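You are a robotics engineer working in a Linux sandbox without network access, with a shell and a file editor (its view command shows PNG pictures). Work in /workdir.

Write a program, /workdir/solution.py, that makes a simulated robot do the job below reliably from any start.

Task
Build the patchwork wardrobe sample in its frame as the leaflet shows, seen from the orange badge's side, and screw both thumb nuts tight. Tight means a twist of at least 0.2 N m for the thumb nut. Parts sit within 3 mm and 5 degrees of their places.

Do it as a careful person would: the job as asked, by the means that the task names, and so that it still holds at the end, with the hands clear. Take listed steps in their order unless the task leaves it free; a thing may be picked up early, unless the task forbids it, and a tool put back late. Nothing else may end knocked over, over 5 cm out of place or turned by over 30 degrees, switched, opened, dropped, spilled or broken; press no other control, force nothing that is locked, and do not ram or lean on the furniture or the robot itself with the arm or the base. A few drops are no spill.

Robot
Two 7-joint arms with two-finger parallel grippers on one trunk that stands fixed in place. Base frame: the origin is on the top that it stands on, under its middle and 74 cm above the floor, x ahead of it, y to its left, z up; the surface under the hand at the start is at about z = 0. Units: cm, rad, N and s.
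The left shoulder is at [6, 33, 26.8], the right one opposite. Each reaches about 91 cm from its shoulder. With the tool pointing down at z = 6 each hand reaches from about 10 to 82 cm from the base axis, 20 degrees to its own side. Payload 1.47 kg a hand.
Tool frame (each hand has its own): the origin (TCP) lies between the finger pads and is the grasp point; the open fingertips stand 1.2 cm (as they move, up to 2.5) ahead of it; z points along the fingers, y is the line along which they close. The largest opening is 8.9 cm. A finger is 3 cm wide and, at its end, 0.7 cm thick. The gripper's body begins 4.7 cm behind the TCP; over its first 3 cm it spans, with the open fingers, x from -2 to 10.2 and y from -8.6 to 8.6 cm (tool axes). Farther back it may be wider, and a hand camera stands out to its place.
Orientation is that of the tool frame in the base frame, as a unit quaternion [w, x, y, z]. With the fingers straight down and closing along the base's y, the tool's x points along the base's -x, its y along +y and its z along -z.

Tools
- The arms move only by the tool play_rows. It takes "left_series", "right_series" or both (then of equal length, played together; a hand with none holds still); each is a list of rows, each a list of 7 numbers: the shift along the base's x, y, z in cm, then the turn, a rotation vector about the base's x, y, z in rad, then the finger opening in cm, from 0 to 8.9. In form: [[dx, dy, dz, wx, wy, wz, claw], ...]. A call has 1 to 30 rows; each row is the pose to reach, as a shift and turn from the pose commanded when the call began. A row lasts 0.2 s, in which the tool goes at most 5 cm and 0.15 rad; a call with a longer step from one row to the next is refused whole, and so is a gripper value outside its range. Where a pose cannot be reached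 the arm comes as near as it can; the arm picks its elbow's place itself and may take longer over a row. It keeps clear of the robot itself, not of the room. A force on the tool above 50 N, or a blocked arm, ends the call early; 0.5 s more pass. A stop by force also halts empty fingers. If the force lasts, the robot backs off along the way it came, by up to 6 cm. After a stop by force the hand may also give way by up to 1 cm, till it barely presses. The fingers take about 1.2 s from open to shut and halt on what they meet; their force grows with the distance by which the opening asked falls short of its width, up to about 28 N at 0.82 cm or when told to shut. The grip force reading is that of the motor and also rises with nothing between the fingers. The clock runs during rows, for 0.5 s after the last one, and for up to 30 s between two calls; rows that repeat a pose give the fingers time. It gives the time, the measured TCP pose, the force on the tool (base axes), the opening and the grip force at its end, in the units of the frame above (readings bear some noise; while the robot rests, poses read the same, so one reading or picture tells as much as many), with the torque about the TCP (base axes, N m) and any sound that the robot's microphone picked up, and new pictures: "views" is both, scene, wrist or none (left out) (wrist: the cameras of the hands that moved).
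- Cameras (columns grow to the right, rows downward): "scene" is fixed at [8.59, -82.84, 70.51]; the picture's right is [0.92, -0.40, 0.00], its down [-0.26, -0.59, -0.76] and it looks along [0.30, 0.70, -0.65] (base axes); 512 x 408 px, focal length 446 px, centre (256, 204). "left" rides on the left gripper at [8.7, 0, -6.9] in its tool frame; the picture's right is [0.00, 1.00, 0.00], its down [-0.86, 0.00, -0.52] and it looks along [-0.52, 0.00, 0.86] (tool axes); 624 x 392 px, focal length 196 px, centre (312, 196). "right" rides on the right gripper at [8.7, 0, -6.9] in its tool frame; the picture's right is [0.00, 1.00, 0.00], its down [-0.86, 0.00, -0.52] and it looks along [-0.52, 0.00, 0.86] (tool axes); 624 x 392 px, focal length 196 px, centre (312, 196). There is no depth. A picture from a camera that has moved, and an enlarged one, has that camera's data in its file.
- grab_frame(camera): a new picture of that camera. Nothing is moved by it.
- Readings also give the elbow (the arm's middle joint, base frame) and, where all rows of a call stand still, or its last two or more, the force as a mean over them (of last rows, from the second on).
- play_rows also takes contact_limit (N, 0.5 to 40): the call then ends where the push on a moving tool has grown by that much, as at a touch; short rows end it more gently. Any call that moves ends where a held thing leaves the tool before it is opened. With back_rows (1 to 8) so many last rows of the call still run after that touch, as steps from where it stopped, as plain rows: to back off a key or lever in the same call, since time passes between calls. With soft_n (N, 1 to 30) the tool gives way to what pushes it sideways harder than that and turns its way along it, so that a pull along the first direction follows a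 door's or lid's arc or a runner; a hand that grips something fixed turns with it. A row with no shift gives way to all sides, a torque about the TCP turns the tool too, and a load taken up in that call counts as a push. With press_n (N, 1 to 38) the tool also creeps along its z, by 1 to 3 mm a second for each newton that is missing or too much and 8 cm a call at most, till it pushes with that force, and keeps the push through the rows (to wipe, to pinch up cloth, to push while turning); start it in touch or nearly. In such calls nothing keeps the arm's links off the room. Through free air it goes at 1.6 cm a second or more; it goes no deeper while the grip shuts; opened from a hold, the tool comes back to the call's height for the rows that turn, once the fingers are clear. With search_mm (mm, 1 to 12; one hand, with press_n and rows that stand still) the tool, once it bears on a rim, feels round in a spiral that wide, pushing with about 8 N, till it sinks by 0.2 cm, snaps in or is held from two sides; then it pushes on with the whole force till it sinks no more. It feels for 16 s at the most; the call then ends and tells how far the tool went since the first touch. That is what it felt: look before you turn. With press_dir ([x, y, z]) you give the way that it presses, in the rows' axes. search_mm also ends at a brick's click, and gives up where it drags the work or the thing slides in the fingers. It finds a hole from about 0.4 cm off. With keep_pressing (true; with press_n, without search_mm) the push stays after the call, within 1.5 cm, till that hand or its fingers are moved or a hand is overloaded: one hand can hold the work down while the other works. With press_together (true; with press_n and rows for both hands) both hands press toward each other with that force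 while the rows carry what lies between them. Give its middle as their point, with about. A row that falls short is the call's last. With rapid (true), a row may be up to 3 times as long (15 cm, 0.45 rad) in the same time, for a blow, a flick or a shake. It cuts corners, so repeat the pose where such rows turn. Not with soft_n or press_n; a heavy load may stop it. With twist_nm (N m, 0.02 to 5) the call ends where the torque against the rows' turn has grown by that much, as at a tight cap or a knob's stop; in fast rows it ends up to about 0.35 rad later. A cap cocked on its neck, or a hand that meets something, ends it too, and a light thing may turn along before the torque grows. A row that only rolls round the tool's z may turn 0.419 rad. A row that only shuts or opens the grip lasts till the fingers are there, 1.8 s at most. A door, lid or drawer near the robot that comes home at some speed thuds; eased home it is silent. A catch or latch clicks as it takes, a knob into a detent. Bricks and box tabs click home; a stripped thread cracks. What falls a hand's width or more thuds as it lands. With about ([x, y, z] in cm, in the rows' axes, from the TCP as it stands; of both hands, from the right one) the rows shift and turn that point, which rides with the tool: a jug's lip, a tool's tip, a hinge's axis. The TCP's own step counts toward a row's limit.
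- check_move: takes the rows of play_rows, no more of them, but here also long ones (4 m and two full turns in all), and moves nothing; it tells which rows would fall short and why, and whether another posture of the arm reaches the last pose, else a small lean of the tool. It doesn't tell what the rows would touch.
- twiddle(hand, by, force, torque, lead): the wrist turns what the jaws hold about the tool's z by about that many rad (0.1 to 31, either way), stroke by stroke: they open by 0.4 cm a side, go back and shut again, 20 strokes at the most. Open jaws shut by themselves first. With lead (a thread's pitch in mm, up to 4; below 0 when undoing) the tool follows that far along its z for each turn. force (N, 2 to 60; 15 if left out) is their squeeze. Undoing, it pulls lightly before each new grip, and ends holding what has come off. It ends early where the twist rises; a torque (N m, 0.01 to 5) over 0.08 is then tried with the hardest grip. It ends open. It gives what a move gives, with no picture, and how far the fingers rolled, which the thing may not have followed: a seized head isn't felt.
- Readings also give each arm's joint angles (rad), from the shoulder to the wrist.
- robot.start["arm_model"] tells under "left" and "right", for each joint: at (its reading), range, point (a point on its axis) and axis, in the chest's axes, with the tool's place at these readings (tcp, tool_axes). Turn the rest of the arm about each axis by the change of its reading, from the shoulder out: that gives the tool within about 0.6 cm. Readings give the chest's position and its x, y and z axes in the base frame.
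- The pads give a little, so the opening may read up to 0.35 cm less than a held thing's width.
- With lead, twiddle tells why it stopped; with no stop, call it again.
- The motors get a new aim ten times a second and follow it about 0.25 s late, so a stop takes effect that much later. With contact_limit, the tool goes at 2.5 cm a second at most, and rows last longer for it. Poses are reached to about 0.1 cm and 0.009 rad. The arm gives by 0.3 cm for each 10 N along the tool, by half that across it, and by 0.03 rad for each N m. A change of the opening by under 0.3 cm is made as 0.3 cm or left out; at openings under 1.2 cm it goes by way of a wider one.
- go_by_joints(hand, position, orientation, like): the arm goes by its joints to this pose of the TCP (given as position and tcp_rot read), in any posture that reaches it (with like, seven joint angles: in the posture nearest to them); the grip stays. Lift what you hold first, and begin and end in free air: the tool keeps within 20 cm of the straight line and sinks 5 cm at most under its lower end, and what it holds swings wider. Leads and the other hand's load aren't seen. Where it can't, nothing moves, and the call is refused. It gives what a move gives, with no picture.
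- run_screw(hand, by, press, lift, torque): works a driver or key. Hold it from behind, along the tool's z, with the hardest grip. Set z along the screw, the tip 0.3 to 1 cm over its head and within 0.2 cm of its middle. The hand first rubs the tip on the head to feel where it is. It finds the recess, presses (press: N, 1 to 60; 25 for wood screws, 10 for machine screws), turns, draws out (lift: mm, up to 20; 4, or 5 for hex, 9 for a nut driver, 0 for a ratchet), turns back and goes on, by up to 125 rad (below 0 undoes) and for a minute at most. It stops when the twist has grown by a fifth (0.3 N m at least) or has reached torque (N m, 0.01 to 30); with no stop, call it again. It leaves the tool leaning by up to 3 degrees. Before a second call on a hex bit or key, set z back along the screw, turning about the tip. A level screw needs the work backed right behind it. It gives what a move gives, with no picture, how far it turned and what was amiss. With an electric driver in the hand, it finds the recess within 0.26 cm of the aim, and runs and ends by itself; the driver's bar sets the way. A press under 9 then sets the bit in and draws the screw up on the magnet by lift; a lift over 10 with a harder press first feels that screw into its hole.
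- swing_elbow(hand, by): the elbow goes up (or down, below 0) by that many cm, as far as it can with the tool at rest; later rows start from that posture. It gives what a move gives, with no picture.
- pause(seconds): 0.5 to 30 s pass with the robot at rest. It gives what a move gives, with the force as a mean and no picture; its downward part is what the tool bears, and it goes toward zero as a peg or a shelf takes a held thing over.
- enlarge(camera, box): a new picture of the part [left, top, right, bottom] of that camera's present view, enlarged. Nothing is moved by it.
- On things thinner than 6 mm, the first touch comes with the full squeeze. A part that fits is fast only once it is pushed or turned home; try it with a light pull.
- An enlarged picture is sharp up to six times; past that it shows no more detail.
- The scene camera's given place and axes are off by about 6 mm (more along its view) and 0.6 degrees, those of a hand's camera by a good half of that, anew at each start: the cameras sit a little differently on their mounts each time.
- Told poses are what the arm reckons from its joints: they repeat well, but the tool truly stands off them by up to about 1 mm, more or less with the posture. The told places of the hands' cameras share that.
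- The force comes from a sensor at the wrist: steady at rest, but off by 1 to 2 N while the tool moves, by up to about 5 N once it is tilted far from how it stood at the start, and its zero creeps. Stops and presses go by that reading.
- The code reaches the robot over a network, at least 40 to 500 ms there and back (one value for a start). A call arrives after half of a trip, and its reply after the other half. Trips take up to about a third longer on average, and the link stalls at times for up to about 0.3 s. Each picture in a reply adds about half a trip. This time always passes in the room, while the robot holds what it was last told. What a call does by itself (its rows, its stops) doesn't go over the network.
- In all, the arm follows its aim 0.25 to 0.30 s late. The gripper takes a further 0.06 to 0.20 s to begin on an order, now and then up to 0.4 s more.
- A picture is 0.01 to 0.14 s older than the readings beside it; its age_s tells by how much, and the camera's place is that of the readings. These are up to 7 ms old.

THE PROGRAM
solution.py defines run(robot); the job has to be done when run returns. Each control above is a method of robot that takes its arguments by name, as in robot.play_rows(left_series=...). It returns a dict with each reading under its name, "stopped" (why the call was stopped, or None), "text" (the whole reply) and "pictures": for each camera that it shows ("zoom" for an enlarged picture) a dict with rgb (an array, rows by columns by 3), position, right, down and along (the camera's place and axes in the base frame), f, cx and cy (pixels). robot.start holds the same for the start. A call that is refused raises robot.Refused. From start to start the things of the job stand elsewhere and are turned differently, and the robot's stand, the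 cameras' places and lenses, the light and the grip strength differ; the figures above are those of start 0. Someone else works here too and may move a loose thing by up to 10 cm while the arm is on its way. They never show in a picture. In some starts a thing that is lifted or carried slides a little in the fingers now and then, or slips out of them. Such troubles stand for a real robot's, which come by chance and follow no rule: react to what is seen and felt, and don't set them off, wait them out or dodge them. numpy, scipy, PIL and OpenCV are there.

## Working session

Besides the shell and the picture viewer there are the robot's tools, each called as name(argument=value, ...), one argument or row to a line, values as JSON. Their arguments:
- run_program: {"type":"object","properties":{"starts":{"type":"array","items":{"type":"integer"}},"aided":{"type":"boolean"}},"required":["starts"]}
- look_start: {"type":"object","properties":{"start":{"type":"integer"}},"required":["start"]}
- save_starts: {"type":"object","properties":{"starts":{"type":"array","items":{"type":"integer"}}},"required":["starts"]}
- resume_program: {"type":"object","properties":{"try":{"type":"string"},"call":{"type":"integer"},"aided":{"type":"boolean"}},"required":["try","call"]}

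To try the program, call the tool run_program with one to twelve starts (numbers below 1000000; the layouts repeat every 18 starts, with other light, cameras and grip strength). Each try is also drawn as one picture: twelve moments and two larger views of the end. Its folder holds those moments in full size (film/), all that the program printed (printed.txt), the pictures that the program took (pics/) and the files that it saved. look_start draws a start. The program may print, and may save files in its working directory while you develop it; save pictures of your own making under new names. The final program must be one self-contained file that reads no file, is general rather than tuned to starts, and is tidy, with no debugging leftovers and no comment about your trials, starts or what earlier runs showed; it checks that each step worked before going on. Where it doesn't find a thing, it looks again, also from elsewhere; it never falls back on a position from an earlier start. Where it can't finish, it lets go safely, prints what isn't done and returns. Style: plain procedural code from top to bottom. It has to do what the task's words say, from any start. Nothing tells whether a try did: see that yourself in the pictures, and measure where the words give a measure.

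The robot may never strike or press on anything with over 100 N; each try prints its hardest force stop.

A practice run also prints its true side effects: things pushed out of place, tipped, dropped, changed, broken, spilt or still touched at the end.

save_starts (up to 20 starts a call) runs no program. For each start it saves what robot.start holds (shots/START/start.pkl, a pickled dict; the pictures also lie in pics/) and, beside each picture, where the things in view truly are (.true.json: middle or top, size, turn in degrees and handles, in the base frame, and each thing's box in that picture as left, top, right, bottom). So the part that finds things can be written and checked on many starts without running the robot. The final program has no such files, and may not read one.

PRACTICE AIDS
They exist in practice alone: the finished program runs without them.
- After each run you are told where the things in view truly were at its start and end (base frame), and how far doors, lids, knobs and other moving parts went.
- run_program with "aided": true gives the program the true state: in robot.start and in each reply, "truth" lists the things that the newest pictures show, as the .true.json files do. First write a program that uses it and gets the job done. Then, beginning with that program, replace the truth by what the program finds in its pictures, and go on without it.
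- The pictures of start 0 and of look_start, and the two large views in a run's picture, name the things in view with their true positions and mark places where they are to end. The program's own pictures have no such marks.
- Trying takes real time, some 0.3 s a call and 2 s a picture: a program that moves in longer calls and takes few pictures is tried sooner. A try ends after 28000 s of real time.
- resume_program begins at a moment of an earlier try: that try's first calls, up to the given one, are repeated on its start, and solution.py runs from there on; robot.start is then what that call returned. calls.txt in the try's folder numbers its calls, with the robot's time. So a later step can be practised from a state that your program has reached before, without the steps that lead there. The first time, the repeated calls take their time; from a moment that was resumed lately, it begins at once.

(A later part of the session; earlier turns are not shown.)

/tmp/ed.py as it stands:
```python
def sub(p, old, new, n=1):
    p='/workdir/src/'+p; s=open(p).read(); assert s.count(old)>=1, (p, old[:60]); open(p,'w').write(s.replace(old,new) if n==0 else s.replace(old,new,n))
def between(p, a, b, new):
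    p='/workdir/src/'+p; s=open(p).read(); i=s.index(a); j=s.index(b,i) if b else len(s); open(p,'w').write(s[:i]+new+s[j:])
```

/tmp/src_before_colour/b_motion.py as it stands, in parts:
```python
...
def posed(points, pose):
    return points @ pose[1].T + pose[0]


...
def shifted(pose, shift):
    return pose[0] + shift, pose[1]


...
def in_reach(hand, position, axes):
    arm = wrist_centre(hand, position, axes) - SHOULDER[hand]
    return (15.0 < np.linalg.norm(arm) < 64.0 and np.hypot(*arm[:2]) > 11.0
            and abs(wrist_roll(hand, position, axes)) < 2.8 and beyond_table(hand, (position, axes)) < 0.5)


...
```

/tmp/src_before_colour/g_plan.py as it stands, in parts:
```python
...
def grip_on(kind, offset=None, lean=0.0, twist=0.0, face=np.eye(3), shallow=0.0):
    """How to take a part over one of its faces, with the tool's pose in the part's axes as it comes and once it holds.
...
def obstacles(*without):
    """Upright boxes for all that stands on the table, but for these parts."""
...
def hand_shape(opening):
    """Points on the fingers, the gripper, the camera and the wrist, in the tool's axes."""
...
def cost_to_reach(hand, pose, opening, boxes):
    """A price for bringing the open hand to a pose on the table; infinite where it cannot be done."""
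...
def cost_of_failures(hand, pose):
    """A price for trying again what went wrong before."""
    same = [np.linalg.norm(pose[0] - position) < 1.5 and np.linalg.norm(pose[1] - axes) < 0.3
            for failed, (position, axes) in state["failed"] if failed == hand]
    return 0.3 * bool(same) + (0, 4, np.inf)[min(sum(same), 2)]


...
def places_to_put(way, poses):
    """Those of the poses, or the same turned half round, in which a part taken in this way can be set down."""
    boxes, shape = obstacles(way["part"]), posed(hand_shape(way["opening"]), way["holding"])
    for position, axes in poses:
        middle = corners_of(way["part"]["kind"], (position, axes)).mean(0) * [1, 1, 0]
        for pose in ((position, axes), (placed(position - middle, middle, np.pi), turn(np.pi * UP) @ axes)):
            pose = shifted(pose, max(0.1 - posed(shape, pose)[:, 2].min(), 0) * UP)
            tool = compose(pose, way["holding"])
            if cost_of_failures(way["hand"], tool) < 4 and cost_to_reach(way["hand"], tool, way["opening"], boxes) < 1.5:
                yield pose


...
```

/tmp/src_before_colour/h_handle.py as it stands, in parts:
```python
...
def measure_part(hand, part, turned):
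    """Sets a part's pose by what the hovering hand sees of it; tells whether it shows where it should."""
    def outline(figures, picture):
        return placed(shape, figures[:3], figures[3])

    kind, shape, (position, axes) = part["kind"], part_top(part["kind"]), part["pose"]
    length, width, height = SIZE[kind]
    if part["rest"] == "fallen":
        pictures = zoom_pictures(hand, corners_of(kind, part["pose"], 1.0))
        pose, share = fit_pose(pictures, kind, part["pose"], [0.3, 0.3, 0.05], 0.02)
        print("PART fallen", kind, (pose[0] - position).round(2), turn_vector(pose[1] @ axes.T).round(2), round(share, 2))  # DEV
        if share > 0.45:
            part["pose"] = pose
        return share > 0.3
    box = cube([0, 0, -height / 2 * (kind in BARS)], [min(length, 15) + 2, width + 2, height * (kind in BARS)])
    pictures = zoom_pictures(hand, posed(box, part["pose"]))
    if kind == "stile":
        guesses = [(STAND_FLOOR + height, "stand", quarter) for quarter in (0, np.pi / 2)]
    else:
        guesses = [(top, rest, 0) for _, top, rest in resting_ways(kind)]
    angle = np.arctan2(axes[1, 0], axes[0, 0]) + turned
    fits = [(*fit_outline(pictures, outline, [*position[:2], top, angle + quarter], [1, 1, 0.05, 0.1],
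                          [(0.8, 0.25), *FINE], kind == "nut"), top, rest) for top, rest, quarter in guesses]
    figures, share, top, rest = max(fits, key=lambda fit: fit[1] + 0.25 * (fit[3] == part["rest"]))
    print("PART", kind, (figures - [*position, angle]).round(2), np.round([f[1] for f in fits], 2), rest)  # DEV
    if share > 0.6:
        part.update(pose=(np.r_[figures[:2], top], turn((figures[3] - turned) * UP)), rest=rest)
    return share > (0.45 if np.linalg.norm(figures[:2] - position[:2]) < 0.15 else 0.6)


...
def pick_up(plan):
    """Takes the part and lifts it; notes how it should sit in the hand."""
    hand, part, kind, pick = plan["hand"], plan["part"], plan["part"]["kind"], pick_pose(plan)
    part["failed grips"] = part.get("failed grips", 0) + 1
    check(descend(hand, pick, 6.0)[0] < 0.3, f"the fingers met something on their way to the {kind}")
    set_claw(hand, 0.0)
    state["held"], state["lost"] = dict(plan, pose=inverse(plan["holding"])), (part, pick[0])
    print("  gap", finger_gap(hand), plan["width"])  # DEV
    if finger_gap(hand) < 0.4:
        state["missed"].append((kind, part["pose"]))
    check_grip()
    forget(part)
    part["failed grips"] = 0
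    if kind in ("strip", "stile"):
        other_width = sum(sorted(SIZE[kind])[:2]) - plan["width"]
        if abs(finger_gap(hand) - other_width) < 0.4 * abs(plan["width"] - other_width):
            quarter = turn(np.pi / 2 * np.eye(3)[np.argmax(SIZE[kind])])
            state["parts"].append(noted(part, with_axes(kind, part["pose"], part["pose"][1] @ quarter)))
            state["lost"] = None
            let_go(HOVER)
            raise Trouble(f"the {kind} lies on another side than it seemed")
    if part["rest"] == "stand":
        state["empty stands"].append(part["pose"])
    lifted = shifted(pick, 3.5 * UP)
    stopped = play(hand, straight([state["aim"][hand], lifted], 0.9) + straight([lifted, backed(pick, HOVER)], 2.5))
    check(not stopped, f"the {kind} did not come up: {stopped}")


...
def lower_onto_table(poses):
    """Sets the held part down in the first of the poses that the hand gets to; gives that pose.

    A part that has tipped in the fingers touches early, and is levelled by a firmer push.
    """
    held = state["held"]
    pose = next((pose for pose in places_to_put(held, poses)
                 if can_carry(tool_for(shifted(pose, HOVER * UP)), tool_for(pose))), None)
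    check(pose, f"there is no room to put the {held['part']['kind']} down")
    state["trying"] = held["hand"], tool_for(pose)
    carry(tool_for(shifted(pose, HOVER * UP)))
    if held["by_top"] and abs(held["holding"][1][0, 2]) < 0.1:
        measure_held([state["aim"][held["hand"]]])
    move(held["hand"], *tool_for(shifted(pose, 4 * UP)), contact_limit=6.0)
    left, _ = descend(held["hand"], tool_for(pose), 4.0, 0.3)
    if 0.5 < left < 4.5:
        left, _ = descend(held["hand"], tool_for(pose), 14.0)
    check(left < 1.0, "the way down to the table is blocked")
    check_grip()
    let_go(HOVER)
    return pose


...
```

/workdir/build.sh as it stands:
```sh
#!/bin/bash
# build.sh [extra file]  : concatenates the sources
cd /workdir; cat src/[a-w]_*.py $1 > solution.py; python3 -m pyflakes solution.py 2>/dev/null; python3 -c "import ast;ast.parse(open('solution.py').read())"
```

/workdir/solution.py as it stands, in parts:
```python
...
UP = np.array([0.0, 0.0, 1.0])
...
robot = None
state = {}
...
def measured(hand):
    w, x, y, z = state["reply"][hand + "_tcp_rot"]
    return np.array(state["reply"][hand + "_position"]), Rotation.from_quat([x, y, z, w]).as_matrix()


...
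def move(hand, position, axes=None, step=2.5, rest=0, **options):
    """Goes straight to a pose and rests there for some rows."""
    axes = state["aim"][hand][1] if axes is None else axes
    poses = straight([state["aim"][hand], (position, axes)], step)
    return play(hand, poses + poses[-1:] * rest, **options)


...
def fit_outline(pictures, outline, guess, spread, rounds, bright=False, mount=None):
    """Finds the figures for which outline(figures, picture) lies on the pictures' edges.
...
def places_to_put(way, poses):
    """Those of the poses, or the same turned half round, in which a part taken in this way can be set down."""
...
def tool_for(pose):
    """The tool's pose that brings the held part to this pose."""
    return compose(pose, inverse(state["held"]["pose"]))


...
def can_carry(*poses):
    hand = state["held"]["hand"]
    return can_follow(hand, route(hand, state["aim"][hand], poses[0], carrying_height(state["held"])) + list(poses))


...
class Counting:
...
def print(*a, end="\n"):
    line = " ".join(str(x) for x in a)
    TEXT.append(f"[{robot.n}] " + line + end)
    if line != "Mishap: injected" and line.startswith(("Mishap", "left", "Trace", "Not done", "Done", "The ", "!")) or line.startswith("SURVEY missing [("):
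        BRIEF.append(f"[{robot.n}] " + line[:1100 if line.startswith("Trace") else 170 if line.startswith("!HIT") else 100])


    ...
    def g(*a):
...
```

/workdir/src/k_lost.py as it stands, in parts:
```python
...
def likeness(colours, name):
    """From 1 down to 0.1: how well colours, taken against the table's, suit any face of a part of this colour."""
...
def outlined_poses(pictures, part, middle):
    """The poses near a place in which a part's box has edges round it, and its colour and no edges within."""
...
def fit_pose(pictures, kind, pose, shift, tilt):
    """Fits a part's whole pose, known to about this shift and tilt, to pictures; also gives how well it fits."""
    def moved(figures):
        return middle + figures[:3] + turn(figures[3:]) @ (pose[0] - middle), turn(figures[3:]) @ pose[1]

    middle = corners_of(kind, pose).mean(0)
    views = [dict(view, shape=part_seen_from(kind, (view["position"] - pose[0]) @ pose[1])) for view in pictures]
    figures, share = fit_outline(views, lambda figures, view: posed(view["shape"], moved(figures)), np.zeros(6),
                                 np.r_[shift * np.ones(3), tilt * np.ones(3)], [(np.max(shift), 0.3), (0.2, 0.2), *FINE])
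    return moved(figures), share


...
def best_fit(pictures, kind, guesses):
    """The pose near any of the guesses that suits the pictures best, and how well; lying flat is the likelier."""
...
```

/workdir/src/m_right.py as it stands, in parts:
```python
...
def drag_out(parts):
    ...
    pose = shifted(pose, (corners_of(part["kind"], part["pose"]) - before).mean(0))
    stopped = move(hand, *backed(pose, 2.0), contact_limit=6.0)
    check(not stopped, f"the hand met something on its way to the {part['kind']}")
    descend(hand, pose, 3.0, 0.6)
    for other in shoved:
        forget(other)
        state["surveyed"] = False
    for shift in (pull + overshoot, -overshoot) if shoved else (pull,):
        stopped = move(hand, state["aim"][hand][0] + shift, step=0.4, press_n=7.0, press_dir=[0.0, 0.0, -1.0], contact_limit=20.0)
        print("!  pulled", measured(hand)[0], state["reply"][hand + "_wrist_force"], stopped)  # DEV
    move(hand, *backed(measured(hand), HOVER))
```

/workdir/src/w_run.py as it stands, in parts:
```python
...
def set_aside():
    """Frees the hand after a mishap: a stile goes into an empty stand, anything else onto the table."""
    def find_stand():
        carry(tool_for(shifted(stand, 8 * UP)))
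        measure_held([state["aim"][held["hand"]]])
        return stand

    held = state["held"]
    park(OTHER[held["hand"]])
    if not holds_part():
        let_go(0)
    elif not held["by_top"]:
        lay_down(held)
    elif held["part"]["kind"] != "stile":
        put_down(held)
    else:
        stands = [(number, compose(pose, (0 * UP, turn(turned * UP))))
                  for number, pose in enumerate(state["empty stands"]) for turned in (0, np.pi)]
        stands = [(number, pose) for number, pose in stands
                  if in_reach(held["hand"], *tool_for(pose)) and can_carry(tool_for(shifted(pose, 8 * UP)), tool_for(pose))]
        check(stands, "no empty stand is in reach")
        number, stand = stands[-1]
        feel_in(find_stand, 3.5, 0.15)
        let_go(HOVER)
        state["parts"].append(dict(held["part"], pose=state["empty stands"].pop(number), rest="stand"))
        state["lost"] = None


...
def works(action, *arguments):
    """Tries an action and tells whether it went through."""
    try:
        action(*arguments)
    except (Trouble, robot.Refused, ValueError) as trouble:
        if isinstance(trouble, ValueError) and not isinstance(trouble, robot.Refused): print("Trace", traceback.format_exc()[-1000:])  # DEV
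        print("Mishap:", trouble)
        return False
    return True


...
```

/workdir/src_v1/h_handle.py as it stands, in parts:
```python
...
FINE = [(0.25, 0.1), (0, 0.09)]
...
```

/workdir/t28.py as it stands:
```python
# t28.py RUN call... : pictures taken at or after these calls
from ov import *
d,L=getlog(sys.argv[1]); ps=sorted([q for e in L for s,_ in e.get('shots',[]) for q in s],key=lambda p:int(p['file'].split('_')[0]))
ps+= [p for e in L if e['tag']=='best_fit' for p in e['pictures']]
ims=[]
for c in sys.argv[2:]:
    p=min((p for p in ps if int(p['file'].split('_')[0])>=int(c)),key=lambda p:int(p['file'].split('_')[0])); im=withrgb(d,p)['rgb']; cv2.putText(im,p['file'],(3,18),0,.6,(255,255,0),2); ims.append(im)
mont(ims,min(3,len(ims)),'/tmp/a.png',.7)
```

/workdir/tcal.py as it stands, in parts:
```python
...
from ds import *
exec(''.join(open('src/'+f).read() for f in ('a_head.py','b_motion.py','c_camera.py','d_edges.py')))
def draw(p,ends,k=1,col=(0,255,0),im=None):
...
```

View /tmp/a1.png

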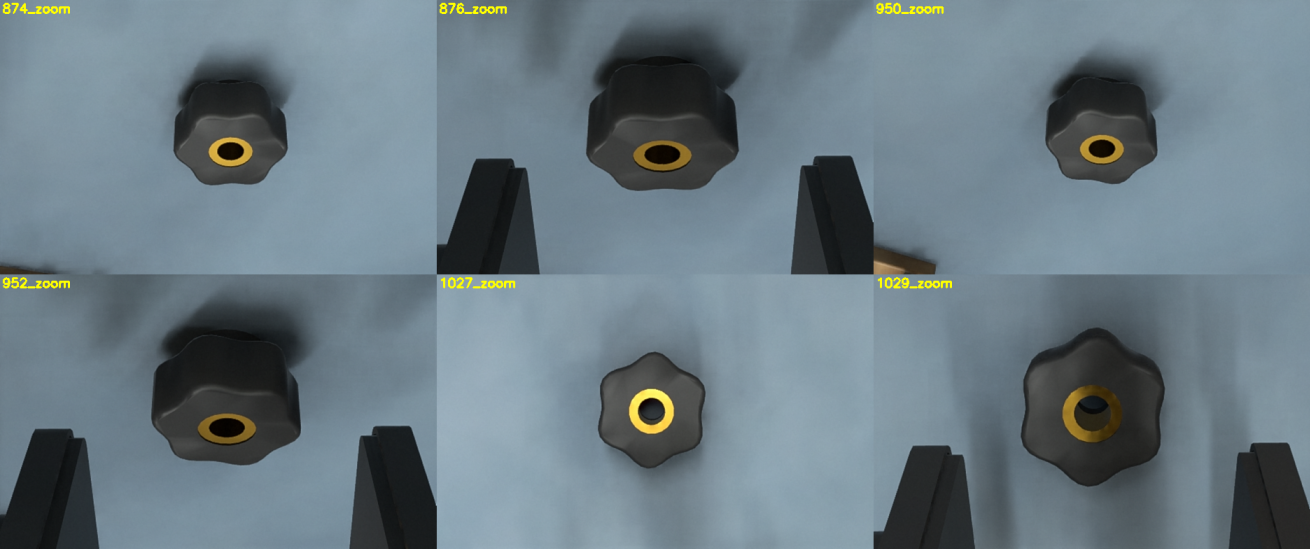

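```bash
cd /workdir; cat tdev.py | head -20; python3 - <<'E'
from ed import *
sub('h_handle.py','''                          [(0.8, 0.25), *FINE], kind == "nut"), top, rest) for top, rest, quarter in guesses]''','''                          [(leeway, 0.25), *FINE], kind == "nut"), top, rest)
            for (top, rest, quarter), leeway in product(guesses, (0.8, 0.3))]''')
E
./build.sh src/x_dev.py; OMP_NUM_THREADS=1 python3 refit.py 047_start366 measure_part 2>&1 | cut -c1-120 | tail -32
```

```text
import sys,time,glob,numpy as np
np.set_printoptions(suppress=True,linewidth=200)
from ds import *
for f in sorted(glob.glob('/workdir/src/[a-w]_*.py')): exec(compile(open(f).read(),f,'exec'))
def draw(p,ends,k=1,col=(0,255,0),im=None):
    if im is None: im=cv2.resize(p['rgb'].copy(),None,fx=k,fy=k,interpolation=cv2.INTER_CUBIC)
    for e in ends:
        m=e.mean(0); e=m+(e-m)*0.6
        uv=np.clip((e*k-0.5)*16,-1e6,1e6).astype(int); cv2.line(im,tuple(uv[0]),tuple(uv[1]),col,1,cv2.LINE_AA,4)
    return im
def truth(s):
    T={}
    for f in glob.glob(f'/workdir/shots/{s%18}/pics/*.true.json'):
        for t in json.load(open(f))['things']: T[(t['name'],*t['centre'])]=t
    return list(T.values())
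start366 408 PART strip [-0.33  0.03 -0.04 -0.02] [1. 1.] table
start366 410 PART strip [ 0.04  0.03 -0.02 -0.  ] [1. 1.] table
start366 443 PART strip [-0.08 -0.06 -0.01 -0.02] [0.95 0.98] table
start366 445 PART strip [-0.05 -0.04  0.    0.01] [0.93 0.93] table
start366 464 PART strip [-0.    0.03 -0.05 -0.01] [0.91 0.91] table
start366 466 PART strip [-0.02 -0.03 -0.02  0.  ] [0.88 0.93] table
start366 518 PART strip [-0.31 -0.16 -0.08  0.  ] [0.86 0.84] table
start366 520 PART strip [ 0.01 -0.02 -0.05 -0.  ] [0.84 0.84] table
start366 621 PART strip [ 0.18  0.12 -0.02  0.01] [0.98 0.98] table
start366 623 PART strip [ 0.05 -0.06 -0.02  0.  ] [0.91 0.98] table
start366 643 PART strip [ 0.22 -0.29 -0.03 -0.  ] [1. 1.] table
start366 645 PART strip [-0.88  0.03  0.   -0.02] [0.12 0.  ] table
start366 723 PART strip [ 0.12 -0.11 -0.04 -0.  ] [0.98 0.93] table
start366 725 PART strip [-0.03  0.01 -0.02 -0.  ] [0.95 0.95] table
start366 746 PART low [-0.09  0.02  0.01 -0.  ] [0.98 0.98 0.67 0.67] table
start366 748 PART low [0.01 0.   0.04 0.  ] [0.81 0.81 0.74 0.77] table
start366 772 PART low [ 0.16  0.21  0.   -0.01] [0.7  0.65 0.95 0.95] rack
start366 774 PART low [0.01 0.04 0.05 0.  ] [0.72 0.72 0.77 0.79] rack
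start366 795 PART tall [-0.04  0.11  0.01 -0.01] [0.77 0.77 1.   1.  ] rack
start366 797 PART tall [0.   0.07 0.06 0.  ] [0.72 0.67 0.79 0.79] rack
start366 818 PART rail [ 0.15  0.15  0.03 -0.  ] [1. 1.] table
start366 820 PART rail [-0.04 -0.03  0.02  0.  ] [1. 1.] table
start366 839 PART nut [0.16 0.01 0.01 0.  ] [1. 1.] table
start366 841 PART nut [ 0.02 -0.02  0.01  0.  ] [1. 1.] table
start366 873 PART nut [-0.2  -0.02 -0.    0.  ] [1. 1.] table
start366 875 PART nut [ 0.   -0.   -0.01  0.  ] [0.21 1.  ] table
start366 949 PART nut [-0.1  -0.   -0.04 -0.  ] [1. 1.] table
start366 951 PART nut [-0.03  0.   -0.01  0.  ] [0.38 1.  ] table
start366 1026 PART nut [ 0.    0.01 -0.01 -0.  ] [1. 1.] table
start366 1028 PART nut [0.01 0.02 0.01 0.  ] [1. 1.] table
start366 1050 PART nut [ 0.01 -0.1   0.   -0.  ] [1. 1.] table
start366 1052 PART nut [-0.02  0.    0.   -0.  ] [1. 1.] table
```

```bash
cd /workdir; grep -v -E "CANNOT|ELBOW|like" runs/047_start368/dev.txt | awk -F'[][]' '$2>650 && $2<3100' | cut -c1-170 | head -70; grep CANNOT runs/047_start368/dev.txt | awk -F'[][]' '$2>700 && $2<2906' | cut -d' ' -f2,3,7- | cut -c1-90 | sed 's/[0-9.]\+/N/g' | sort | uniq -c | sort -rn | head
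```

```text
[663] PLAN ('low', 'white', 1) right [ 10.8 -16.9   2.8] 3.0 put_down 1262.1
[668] PART low [-0.1   0.08  0.04 -0.  ] [0.65 0.86] table
[670] PART low [ 0.04  0.01  0.05 -0.  ] [0.63 0.58] table
[672]   down -0.01 [-0.01  0.01] [0.9, 0.4, -0.6] None
[673]   gap 1.0 1.0
[680]   down -0.0 [-0.    0.02] [0.9, 0.4, -0.4] stopped in row 15 (right hand): the force on the tool changed by as mu
[684] UNWIND right [0.935, -0.155, 0.147, 1.653, 0.024, 1.641, -0.023] None
[688] PLAN ('low', 'white', 1) left [20.   0.1  2.8] 0.9 set_in 1324.7
[692] PART low [-0.06 -0.15  0.04  0.  ] [0.86 0.79] table
[694] PART low [-0.03 -0.02  0.06  0.  ] [0.7  0.84] table
[696]   down 0.05 [ 0.01 -0.02] [0.0, 0.0, -0.5] None
[697]   gap 1.0 1.0
[703] HELD low [-0.014  0.064  0.136  0.002 -0.023 -0.002] 0.85 0.95
[704] FRAME [0.06 0.08] 1.0
[707]   level [-1.3, 0.3, -0.5] None
[708]   down -0.07 [-0.   -0.03] [-1.6, 0.4, 3.9] None
[712] PLAN ('rail', 'metal', 0) left [32.5  1.6  1.3] 2.7 set_in 1371.6
[715] PART rail [-0.07 -0.07  0.03  0.  ] [1.] table
[717] PART rail [-0.01 -0.01  0.03 -0.  ] [1.] table
[719]   down -0.05 [0.   0.03] [0.0, 0.4, -0.1] None
[720]   gap 2.18 2.2
[726] HELD rail [-0.013 -0.04  -0.043  0.    -0.002  0.   ] 1.0 1.0
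[727] FRAME [ 0.05 -0.01] 1.0
[731]   feel 0 0.02 [-0.2, 0.7, -2.0] True
[737] PLAN ('nut', 'black', -1) right [27.  15.1  1.6] 0.7 set_in 1420.1
[741] PART nut [0.21 0.09 0.01 0.  ] [1.] table
[743] PART nut [-0.04 -0.01  0.01 -0.  ] [1.] table
[745]   down 0.04 [-0.03  0.04] [1.0, 0.1, -0.9] None
[746]   gap 2.48 2.6
[752] HELD nut [ 0.03  -0.006  0.01   0.     0.002  0.   ] 1.0 1.0
[753] FRAME [-0.05 -0.07] 1.0
[756]   feel 0 0.04 [1.1, 0.8, -0.5] True
[762]   twiddle None [ 40.5  -13.87  25.01] 13.0 [0.342, -0.255, 0.143, 2.238, 0.054, 1.173, 0.36] [3.48, -33.11, 56.5]
[765]   twiddle None [ 40.47 -13.83  24.94] 26.0 [-0.195, -0.337, 0.634, 2.25, 0.209, 1.173, 0.386] [1.0, -28.88, 55.9]
[769]   twiddle the torque asked for [ 40.48 -13.82  24.81] 37.9 [-0.305, -0.36, 0.723, 2.248, 0.262, 1.183, 1.599] [0.69, -27.71, 55.6]
[785] PLAN ('nut', 'black', 1) left [ 19.2 -32.7   1.6] 1.4 put_down 1631.8
[789] PART nut [-0.16 -0.29  0.   -0.  ] [1.] table
[791] PART nut [-0.01 -0.01 -0.   -0.  ] [1.] table
[793]   down 0.07 [ 0.06 -0.01] [0.6, 0.2, -0.3] None
[794]   gap 2.66 2.6
[2906] Mishap: there is no room to put the nut down
[2914]   down 0.05 [-0.06 -0.02] [0.9, 1.0, -0.6] stopped in row 15 (left hand): the force on the tool changed by as muc
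[2918] PLAN ('nut', 'black', 1) left [20.   0.1  1.6] 1.0 set_in 2420.1
[2921] PART nut [-0.05 -0.16  0.01  0.  ] [1.] table
[2923] PART nut [-0.01  0.03  0.01 -0.  ] [1.] table
[2925]   down 0.02 [0.05 0.05] [1.0, 1.3, -0.6] None
[2926]   gap 2.66 2.6
[2932] HELD nut [-0.054  0.119 -0.02   0.     0.     0.   ] 1.0 1.0
[2933] FRAME [-0.05  0.08] 1.0
[2937]   feel 0 0.01 [0.8, 0.4, -0.6] True
[2941]   twiddle None [40.55 21.81 25.37] 13.0 [1.609, -0.833, -0.983, 2.288, -0.677, 1.442, -3.06] [11.1, 52.51, 48.7]
[2945]   twiddle None [40.52 21.82 25.14] 26.0 [0.97, -0.44, -0.565, 2.327, -0.255, 1.218, -1.449] [3.51, 41.61, 55.2]
[2949]   twiddle the torque asked for [40.5  21.81 25.  ] 37.9 [1.107, -0.485, -0.681, 2.327, -0.314, 1.232, -2.049] [4.4, 43.48, 54.62]
[2952] Done: the wardrobe is built and both nuts are tight.
   1689 CANNOT left N] (row N: the arm would meet the other arm; short by N cm and N rad;
    260 CANNOT left  N] (row N: the arm would meet the other arm; short by N cm and N rad;
    159 CANNOT left   N] (row N: the arm would meet the other arm; short by N cm and N rad;
      9 CANNOT left   N] (row N: the arm would meet the other arm; short by N cm and N r
      3 CANNOT left   N] (row N: the arm would meet the other arm; short by N cm and N rad
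      2 CANNOT left (row N: the arm would meet the other arm; short by N cm and N rad;
```

```bash
cd /workdir; grep -v -E "CANNOT|ELBOW|like" runs/047_start366/dev.txt | awk -F'[][]' '$2>495 && $2<730' | cut -c1-170 | head -50; python3 t28.py 047_start366 518 520 621 623 645 && cp /tmp/a.png /tmp/a1.png
```

```text
[514] PLAN ('strip', 'brass', -1) left [12.5 23.   1.2] 3.9 put_down 1053.1
[519] PART strip [-0.31 -0.16 -0.08  0.  ] [0.86] table
[521] PART strip [ 0.01 -0.02 -0.05 -0.  ] [0.84] table
[523]   down 0.71 [0.41 0.3 ] [0.6, 0.0, -0.4] the arm fell short
[523] Mishap: the fingers met something on their way to the strip
[583] SURVEY missing [] [('nut', 0.42), ('nut', 0.38), ('low', 0.3)]
[585] UNWIND right [-0.637, -0.236, -0.81, 1.649, -0.171, 1.655, 0.152] None
[617] PLAN ('strip', 'brass', -1) left [12.2 22.8  1.2] 5.4 put_down 1213.5
[622] PART strip [ 0.18  0.12 -0.02  0.01] [0.98] table
[624] PART strip [ 0.04 -0.06 -0.03  0.  ] [0.91] table
[626]   down -0.03 [-0.01 -0.02] [-0.1, -0.4, 0.3] None
[627]   gap 1.0 1.0
[634]   down 0.01 [ 0.   -0.01] [-0.2, 0.1, 0.0] stopped in row 15 (left hand): the force on the tool changed by as muc
[640] PLAN ('strip', 'brass', -1) right [23.  -1.   1.2] 0.8 set_in 1276.8
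[644] PART strip [ 0.22 -0.29 -0.03 -0.  ] [1.] table
[646] PART strip [-0.88  0.03  0.   -0.02] [0.12] table
[646] Mishap: the strip is not where it was seen
[716] ! SEARCH strip [18.6 -4.4  0.6] [-0. -0. -1.] 0.9 0.0
[720] PLAN ('strip', 'brass', -1) right [18.6 -4.4  1.2] 1.2 set_in 1427.1
[724] PART strip [ 0.12 -0.11 -0.04 -0.  ] [0.98] table
[726] PART strip [-0.03  0.01 -0.02 -0.  ] [0.95] table
[728]   down -0.01 [ 0.01 -0.02] [-1.3, 0.4, -1.8] None
[729]   gap 1.0 1.0
```

View /tmp/a1.png

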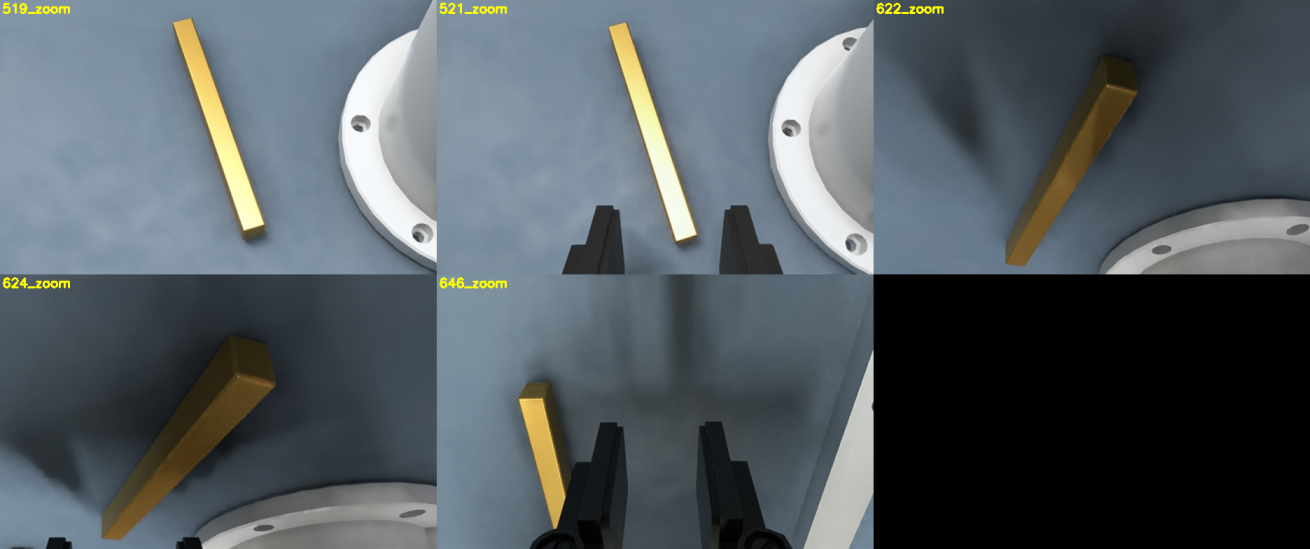

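```bash
cd /workdir; python3 - <<'E'
from ed import *
sub('h_handle.py','f"the fingers met something on their way to the {kind}")','f"the fingers did not get down to the {kind}")')
sub('h_handle.py','''    pose = next((pose for pose in places_to_put(held, poses)
''','''    pose = next((pose for pose in islice(places_to_put(held, poses), 200)
''')
sub('m_right.py','''        stopped = move(hand, state["aim"][hand][0] + shift, step=0.4, press_n=7.0, press_dir=[0.0, 0.0, -1.0], contact_limit=20.0)
        print("!  pulled", measured(hand)[0], state["reply"][hand + "_wrist_force"], stopped)  # DEV
''','''        move(hand, state["aim"][hand][0] + shift, step=0.4, press_n=7.0, press_dir=[0.0, 0.0, -1.0], contact_limit=20.0)
        print("!  pulled", measured(hand)[0], state["reply"][hand + "_wrist_force"], state["reply"]["stopped"])  # DEV
''')
E
cat > final.sh <<'E'
#!/bin/sh
cd /workdir; cat src/[a-w]_*.py | grep -v '# DEV$' > solution.py
E
chmod +x final.sh; ./final.sh; wc -l solution.py; awk 'length>120{print FILENAME":"FNR": "length}' solution.py; python3 -m pyflakes solution.py; python3 -m pycodestyle --max-line-length=120 solution.py | head; grep -n "DEV\|print(" solution.py
```

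```text
2276 solution.py
solution.py:310: 121
solution.py:1164: 121
solution.py:1169: 122
solution.py:1686: 122
solution.py:1740: 121
solution.py:1851: 122
solution.py:1898: 121
solution.py:2189: 124
solution.py:2221: 124
2158:        print(f"The {part['kind']} was not found again.")
2255:        print("Mishap:", trouble)
2275:    print("Not done: " + ", ".join(left) if left else "Done: the wardrobe is built and both nuts are tight.")
python3.13: No module named pyflakes
python3.13: No module named pycodestyle
```

```bash
cd /workdir; cat > lint.py <<'E'
import ast,sys,re,collections
src=open('solution.py').read(); tree=ast.parse(src)
names=collections.Counter(n.id for n in ast.walk(tree) if isinstance(n,ast.Name) and isinstance(n.ctx,ast.Load))
for n in tree.body:
    ds=[]
    if isinstance(n,(ast.FunctionDef,ast.ClassDef)): ds=[n.name]
    elif isinstance(n,ast.Assign): ds=[t.id for t in n.targets if isinstance(t,ast.Name)]
    elif isinstance(n,(ast.Import,ast.ImportFrom)): ds=[a.asname or a.name for a in n.names]
    for d in ds:
        if not names[d]: print('unused global',d)
for f in tree.body:
    if isinstance(f,ast.FunctionDef):
        st={n.id for n in ast.walk(f) if isinstance(n,ast.Name) and isinstance(n.ctx,ast.Store)}|{a.arg for a in f.args.args}
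        ld={n.id for n in ast.walk(f) if isinstance(n,ast.Name) and isinstance(n.ctx,ast.Load)}
        for s in st-ld-{'_'}: print('unused local',f.name,s)
import builtins
glob={n.name for n in tree.body if isinstance(n,(ast.FunctionDef,ast.ClassDef))}|{t.id for n in tree.body if isinstance(n,ast.Assign) for t in n.targets if isinstance(t,ast.Name)}|{a.asname or a.name for n in tree.body if isinstance(n,(ast.Import,ast.ImportFrom)) for a in n.names}|set(dir(builtins))
for f in tree.body:
    if isinstance(f,ast.FunctionDef):
        st={n.id for n in ast.walk(f) if isinstance(n,ast.Name) and isinstance(n.ctx,ast.Store)}|{a.arg for a in ast.walk(f) if isinstance(a,ast.arg)}|{g.name for g in ast.walk(f) if isinstance(g,(ast.FunctionDef,ast.ExceptHandler))}
        for n in ast.walk(f):
            if isinstance(n,ast.Name) and isinstance(n.ctx,ast.Load) and n.id not in st|glob: print('undefined',f.name,n.id)
for i,l in enumerate(src.split('\n'),1):
    if len(l)>120: print(i,len(l),l)
keys=collections.Counter(re.findall(r'state\["([^"]+)"\]',src)); print({k:v for k,v in keys.items() if v<3})
E
python3 lint.py
```

```text
unused global run
unused local run robot
310 121     """Goes up to a travelling height, across, and down to a pose; an empty arm that gets stuck up there frees itself."""
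1164 121             if cost_of_failures(way["hand"], tool) < 4 and cost_to_reach(way["hand"], tool, way["opening"], boxes) < 1.5:
1169 122     """Asks the robot whether the hand gets to a part and on through further poses, with the other hand out of its way."""
1686 122     """Blurred maps of a picture: its edges' doubled direction (two of them), their density, and the colour's likeness."""
1740 121                                  np.r_[shift * np.ones(3), tilt * np.ones(3)], [(np.max(shift), 0.3), (0.2, 0.2), *FINE])
1851 122     pose, share = best_fit(views, kind, guesses + ([] if kind == "nut" else outlined_poses(views, part, corners.mean(0))))
1898 121             grips.append(dict(grip_on("nut"), coming=pose, holding=pose, by_top=False, depth=2.0, cost=0.3 * abs(aside)))
2189 124     """After a mishap: takes the hands straight up, with what they hold clear of the grooves, then in from the other arm."""
2221 124                   if in_reach(held["hand"], *tool_for(pose)) and can_carry(tool_for(shifted(pose, 8 * UP)), tool_for(pose))]
{'lens': 2, 'free spots': 2, 'first parts': 2, 'first pictures': 2, 'first shift': 2, 'surveys': 2}
```

```bash
cd /workdir; python3 - <<'E'
from ed import *
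sub('b_motion.py','''"""Goes up to a travelling height, across, and down to a pose; an empty arm that gets stuck up there frees itself."""''','''"""Goes up to a travelling height, across, and down to a pose; an empty arm that gets stuck unwinds itself."""''')
sub('g_plan.py','''    boxes, shape = obstacles(way["part"]), posed(hand_shape(way["opening"]), way["holding"])
    for position, axes in poses:''','''    hand, boxes, shape = way["hand"], obstacles(way["part"]), posed(hand_shape(way["opening"]), way["holding"])
    for position, axes in poses:''')
sub('g_plan.py','''            if cost_of_failures(way["hand"], tool) < 4 and cost_to_reach(way["hand"], tool, way["opening"], boxes) < 1.5:''','''            if cost_of_failures(hand, tool) < 4 and cost_to_reach(hand, tool, way["opening"], boxes) < 1.5:''')
sub('g_plan.py','''"""Asks the robot whether the hand gets to a part and on through further poses, with the other hand out of its way."""''','''"""Parks the other hand and asks the robot whether this one gets to a part and on through further poses."""''')
sub('k_lost.py','''"""Blurred maps of a picture: its edges' doubled direction (two of them), their density, and the colour's likeness."""''','''"""Blurred maps of a picture: two for its edges' doubled direction, their density, and the colour's likeness."""''')
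sub('k_lost.py','''    figures, share = fit_outline(views, lambda figures, view: posed(view["shape"], moved(figures)), np.zeros(6),
                                 np.r_[shift * np.ones(3), tilt * np.ones(3)], [(np.max(shift), 0.3), (0.2, 0.2), *FINE])
''','''    spread = np.r_[shift * np.ones(3), tilt * np.ones(3)]
    figures, share = fit_outline(views, lambda figures, view: posed(view["shape"], moved(figures)), np.zeros(6), spread,
                                 [(np.max(shift), 0.3), (0.2, 0.2), *FINE])
''')
sub('k_lost.py','''    pose, share = best_fit(views, kind, guesses + ([] if kind == "nut" else outlined_poses(views, part, corners.mean(0))))
''','''    outlined = [] if kind == "nut" else outlined_poses(views, part, corners.mean(0))
    pose, share = best_fit(views, kind, guesses + outlined)
''')
sub('m_right.py','''            grips.append(dict(grip_on("nut"), coming=pose, holding=pose, by_top=False, depth=2.0, cost=0.3 * abs(aside)))''','''            grips.append(dict(grip_on("nut"), coming=pose, holding=pose, by_top=False, depth=2.0,
                              cost=0.3 * abs(aside)))''')
sub('w_run.py','''"""After a mishap: takes the hands straight up, with what they hold clear of the grooves, then in from the other arm."""''','''"""After a mishap: lifts the hands, with what they hold, clear of the grooves, then away from the other arm."""''')
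sub('w_run.py','''        stands = [(number, pose) for number, pose in stands
                  if in_reach(held["hand"], *tool_for(pose)) and can_carry(tool_for(shifted(pose, 8 * UP)), tool_for(pose))]''','''        stands = [(number, pose) for number, pose in stands if in_reach(held["hand"], *tool_for(pose))
                  and can_carry(tool_for(shifted(pose, 8 * UP)), tool_for(pose))]''')
sub('w_run.py','(Trouble, robot.Refused, ValueError) as trouble','(Trouble, robot.Refused, ValueError, cv2.error) as trouble')
E
./final.sh; python3 lint.py; python3 -c "import solution" && rm -rf __pycache__; grep -n "#" solution.py | cut -c1-150
```

```text
unused global run
unused local run robot
{'lens': 2, 'free spots': 2, 'first parts': 2, 'first pictures': 2, 'first shift': 2, 'surveys': 2}
29:FACES = Rotation.create_group("O")    # the 24 ways to lay a box down
31:# The leaflet's steps, each a list of (kind, colour, bay or side), with the left one as 1 and the right one as -1.
44:SILL = 4.0          # height of the bottom rail, on which the panels stand
65:# ---------------------------------------------------------------- poses and moves
348:# ---------------------------------------------------------------- cameras
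399:# ---------------------------------------------------------------- fitting outlines to pictures
401:FINE = [(0.25, 0.1), (0, 0.09)]    # the last rounds of a fit
590:# ---------------------------------------------------------------- finding things
593:# Top faces against the table's colour, as logarithms: red - green, green - blue, green; and how far these vary.
598:# The same for the panels' sides, which get less light and do not shine.
919:# ---------------------------------------------------------------- planning
921:FINGERTIP = 2.49    # ahead of the TCP, with the fingers nearly shut
1203:# ---------------------------------------------------------------- picking up and putting down
1398:# ---------------------------------------------------------------- building
1400:LOWEST_IN_BAY = 11.0    # below this height of the TCP the camera would meet the stile
1401:NUT_RUN = 37.0          # how far a nut turns from the top of its stud down to the rail
1402:DIP = 0.17              # the tilt with which a bar's first end enters its groove
1563:# ---------------------------------------------------------------- finding a part that fell or was moved
1872:# ---------------------------------------------------------------- setting a fallen part upright again
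1874:LEANS = (0, 0.3, -0.3, 0.55, -0.55, -0.8, -1.0)    # about the tool's y; the camera limits them one way
2095:# ---------------------------------------------------------------- the job
2097:MOST_TRIES = 25    # of things done in a row without a further part going in
```

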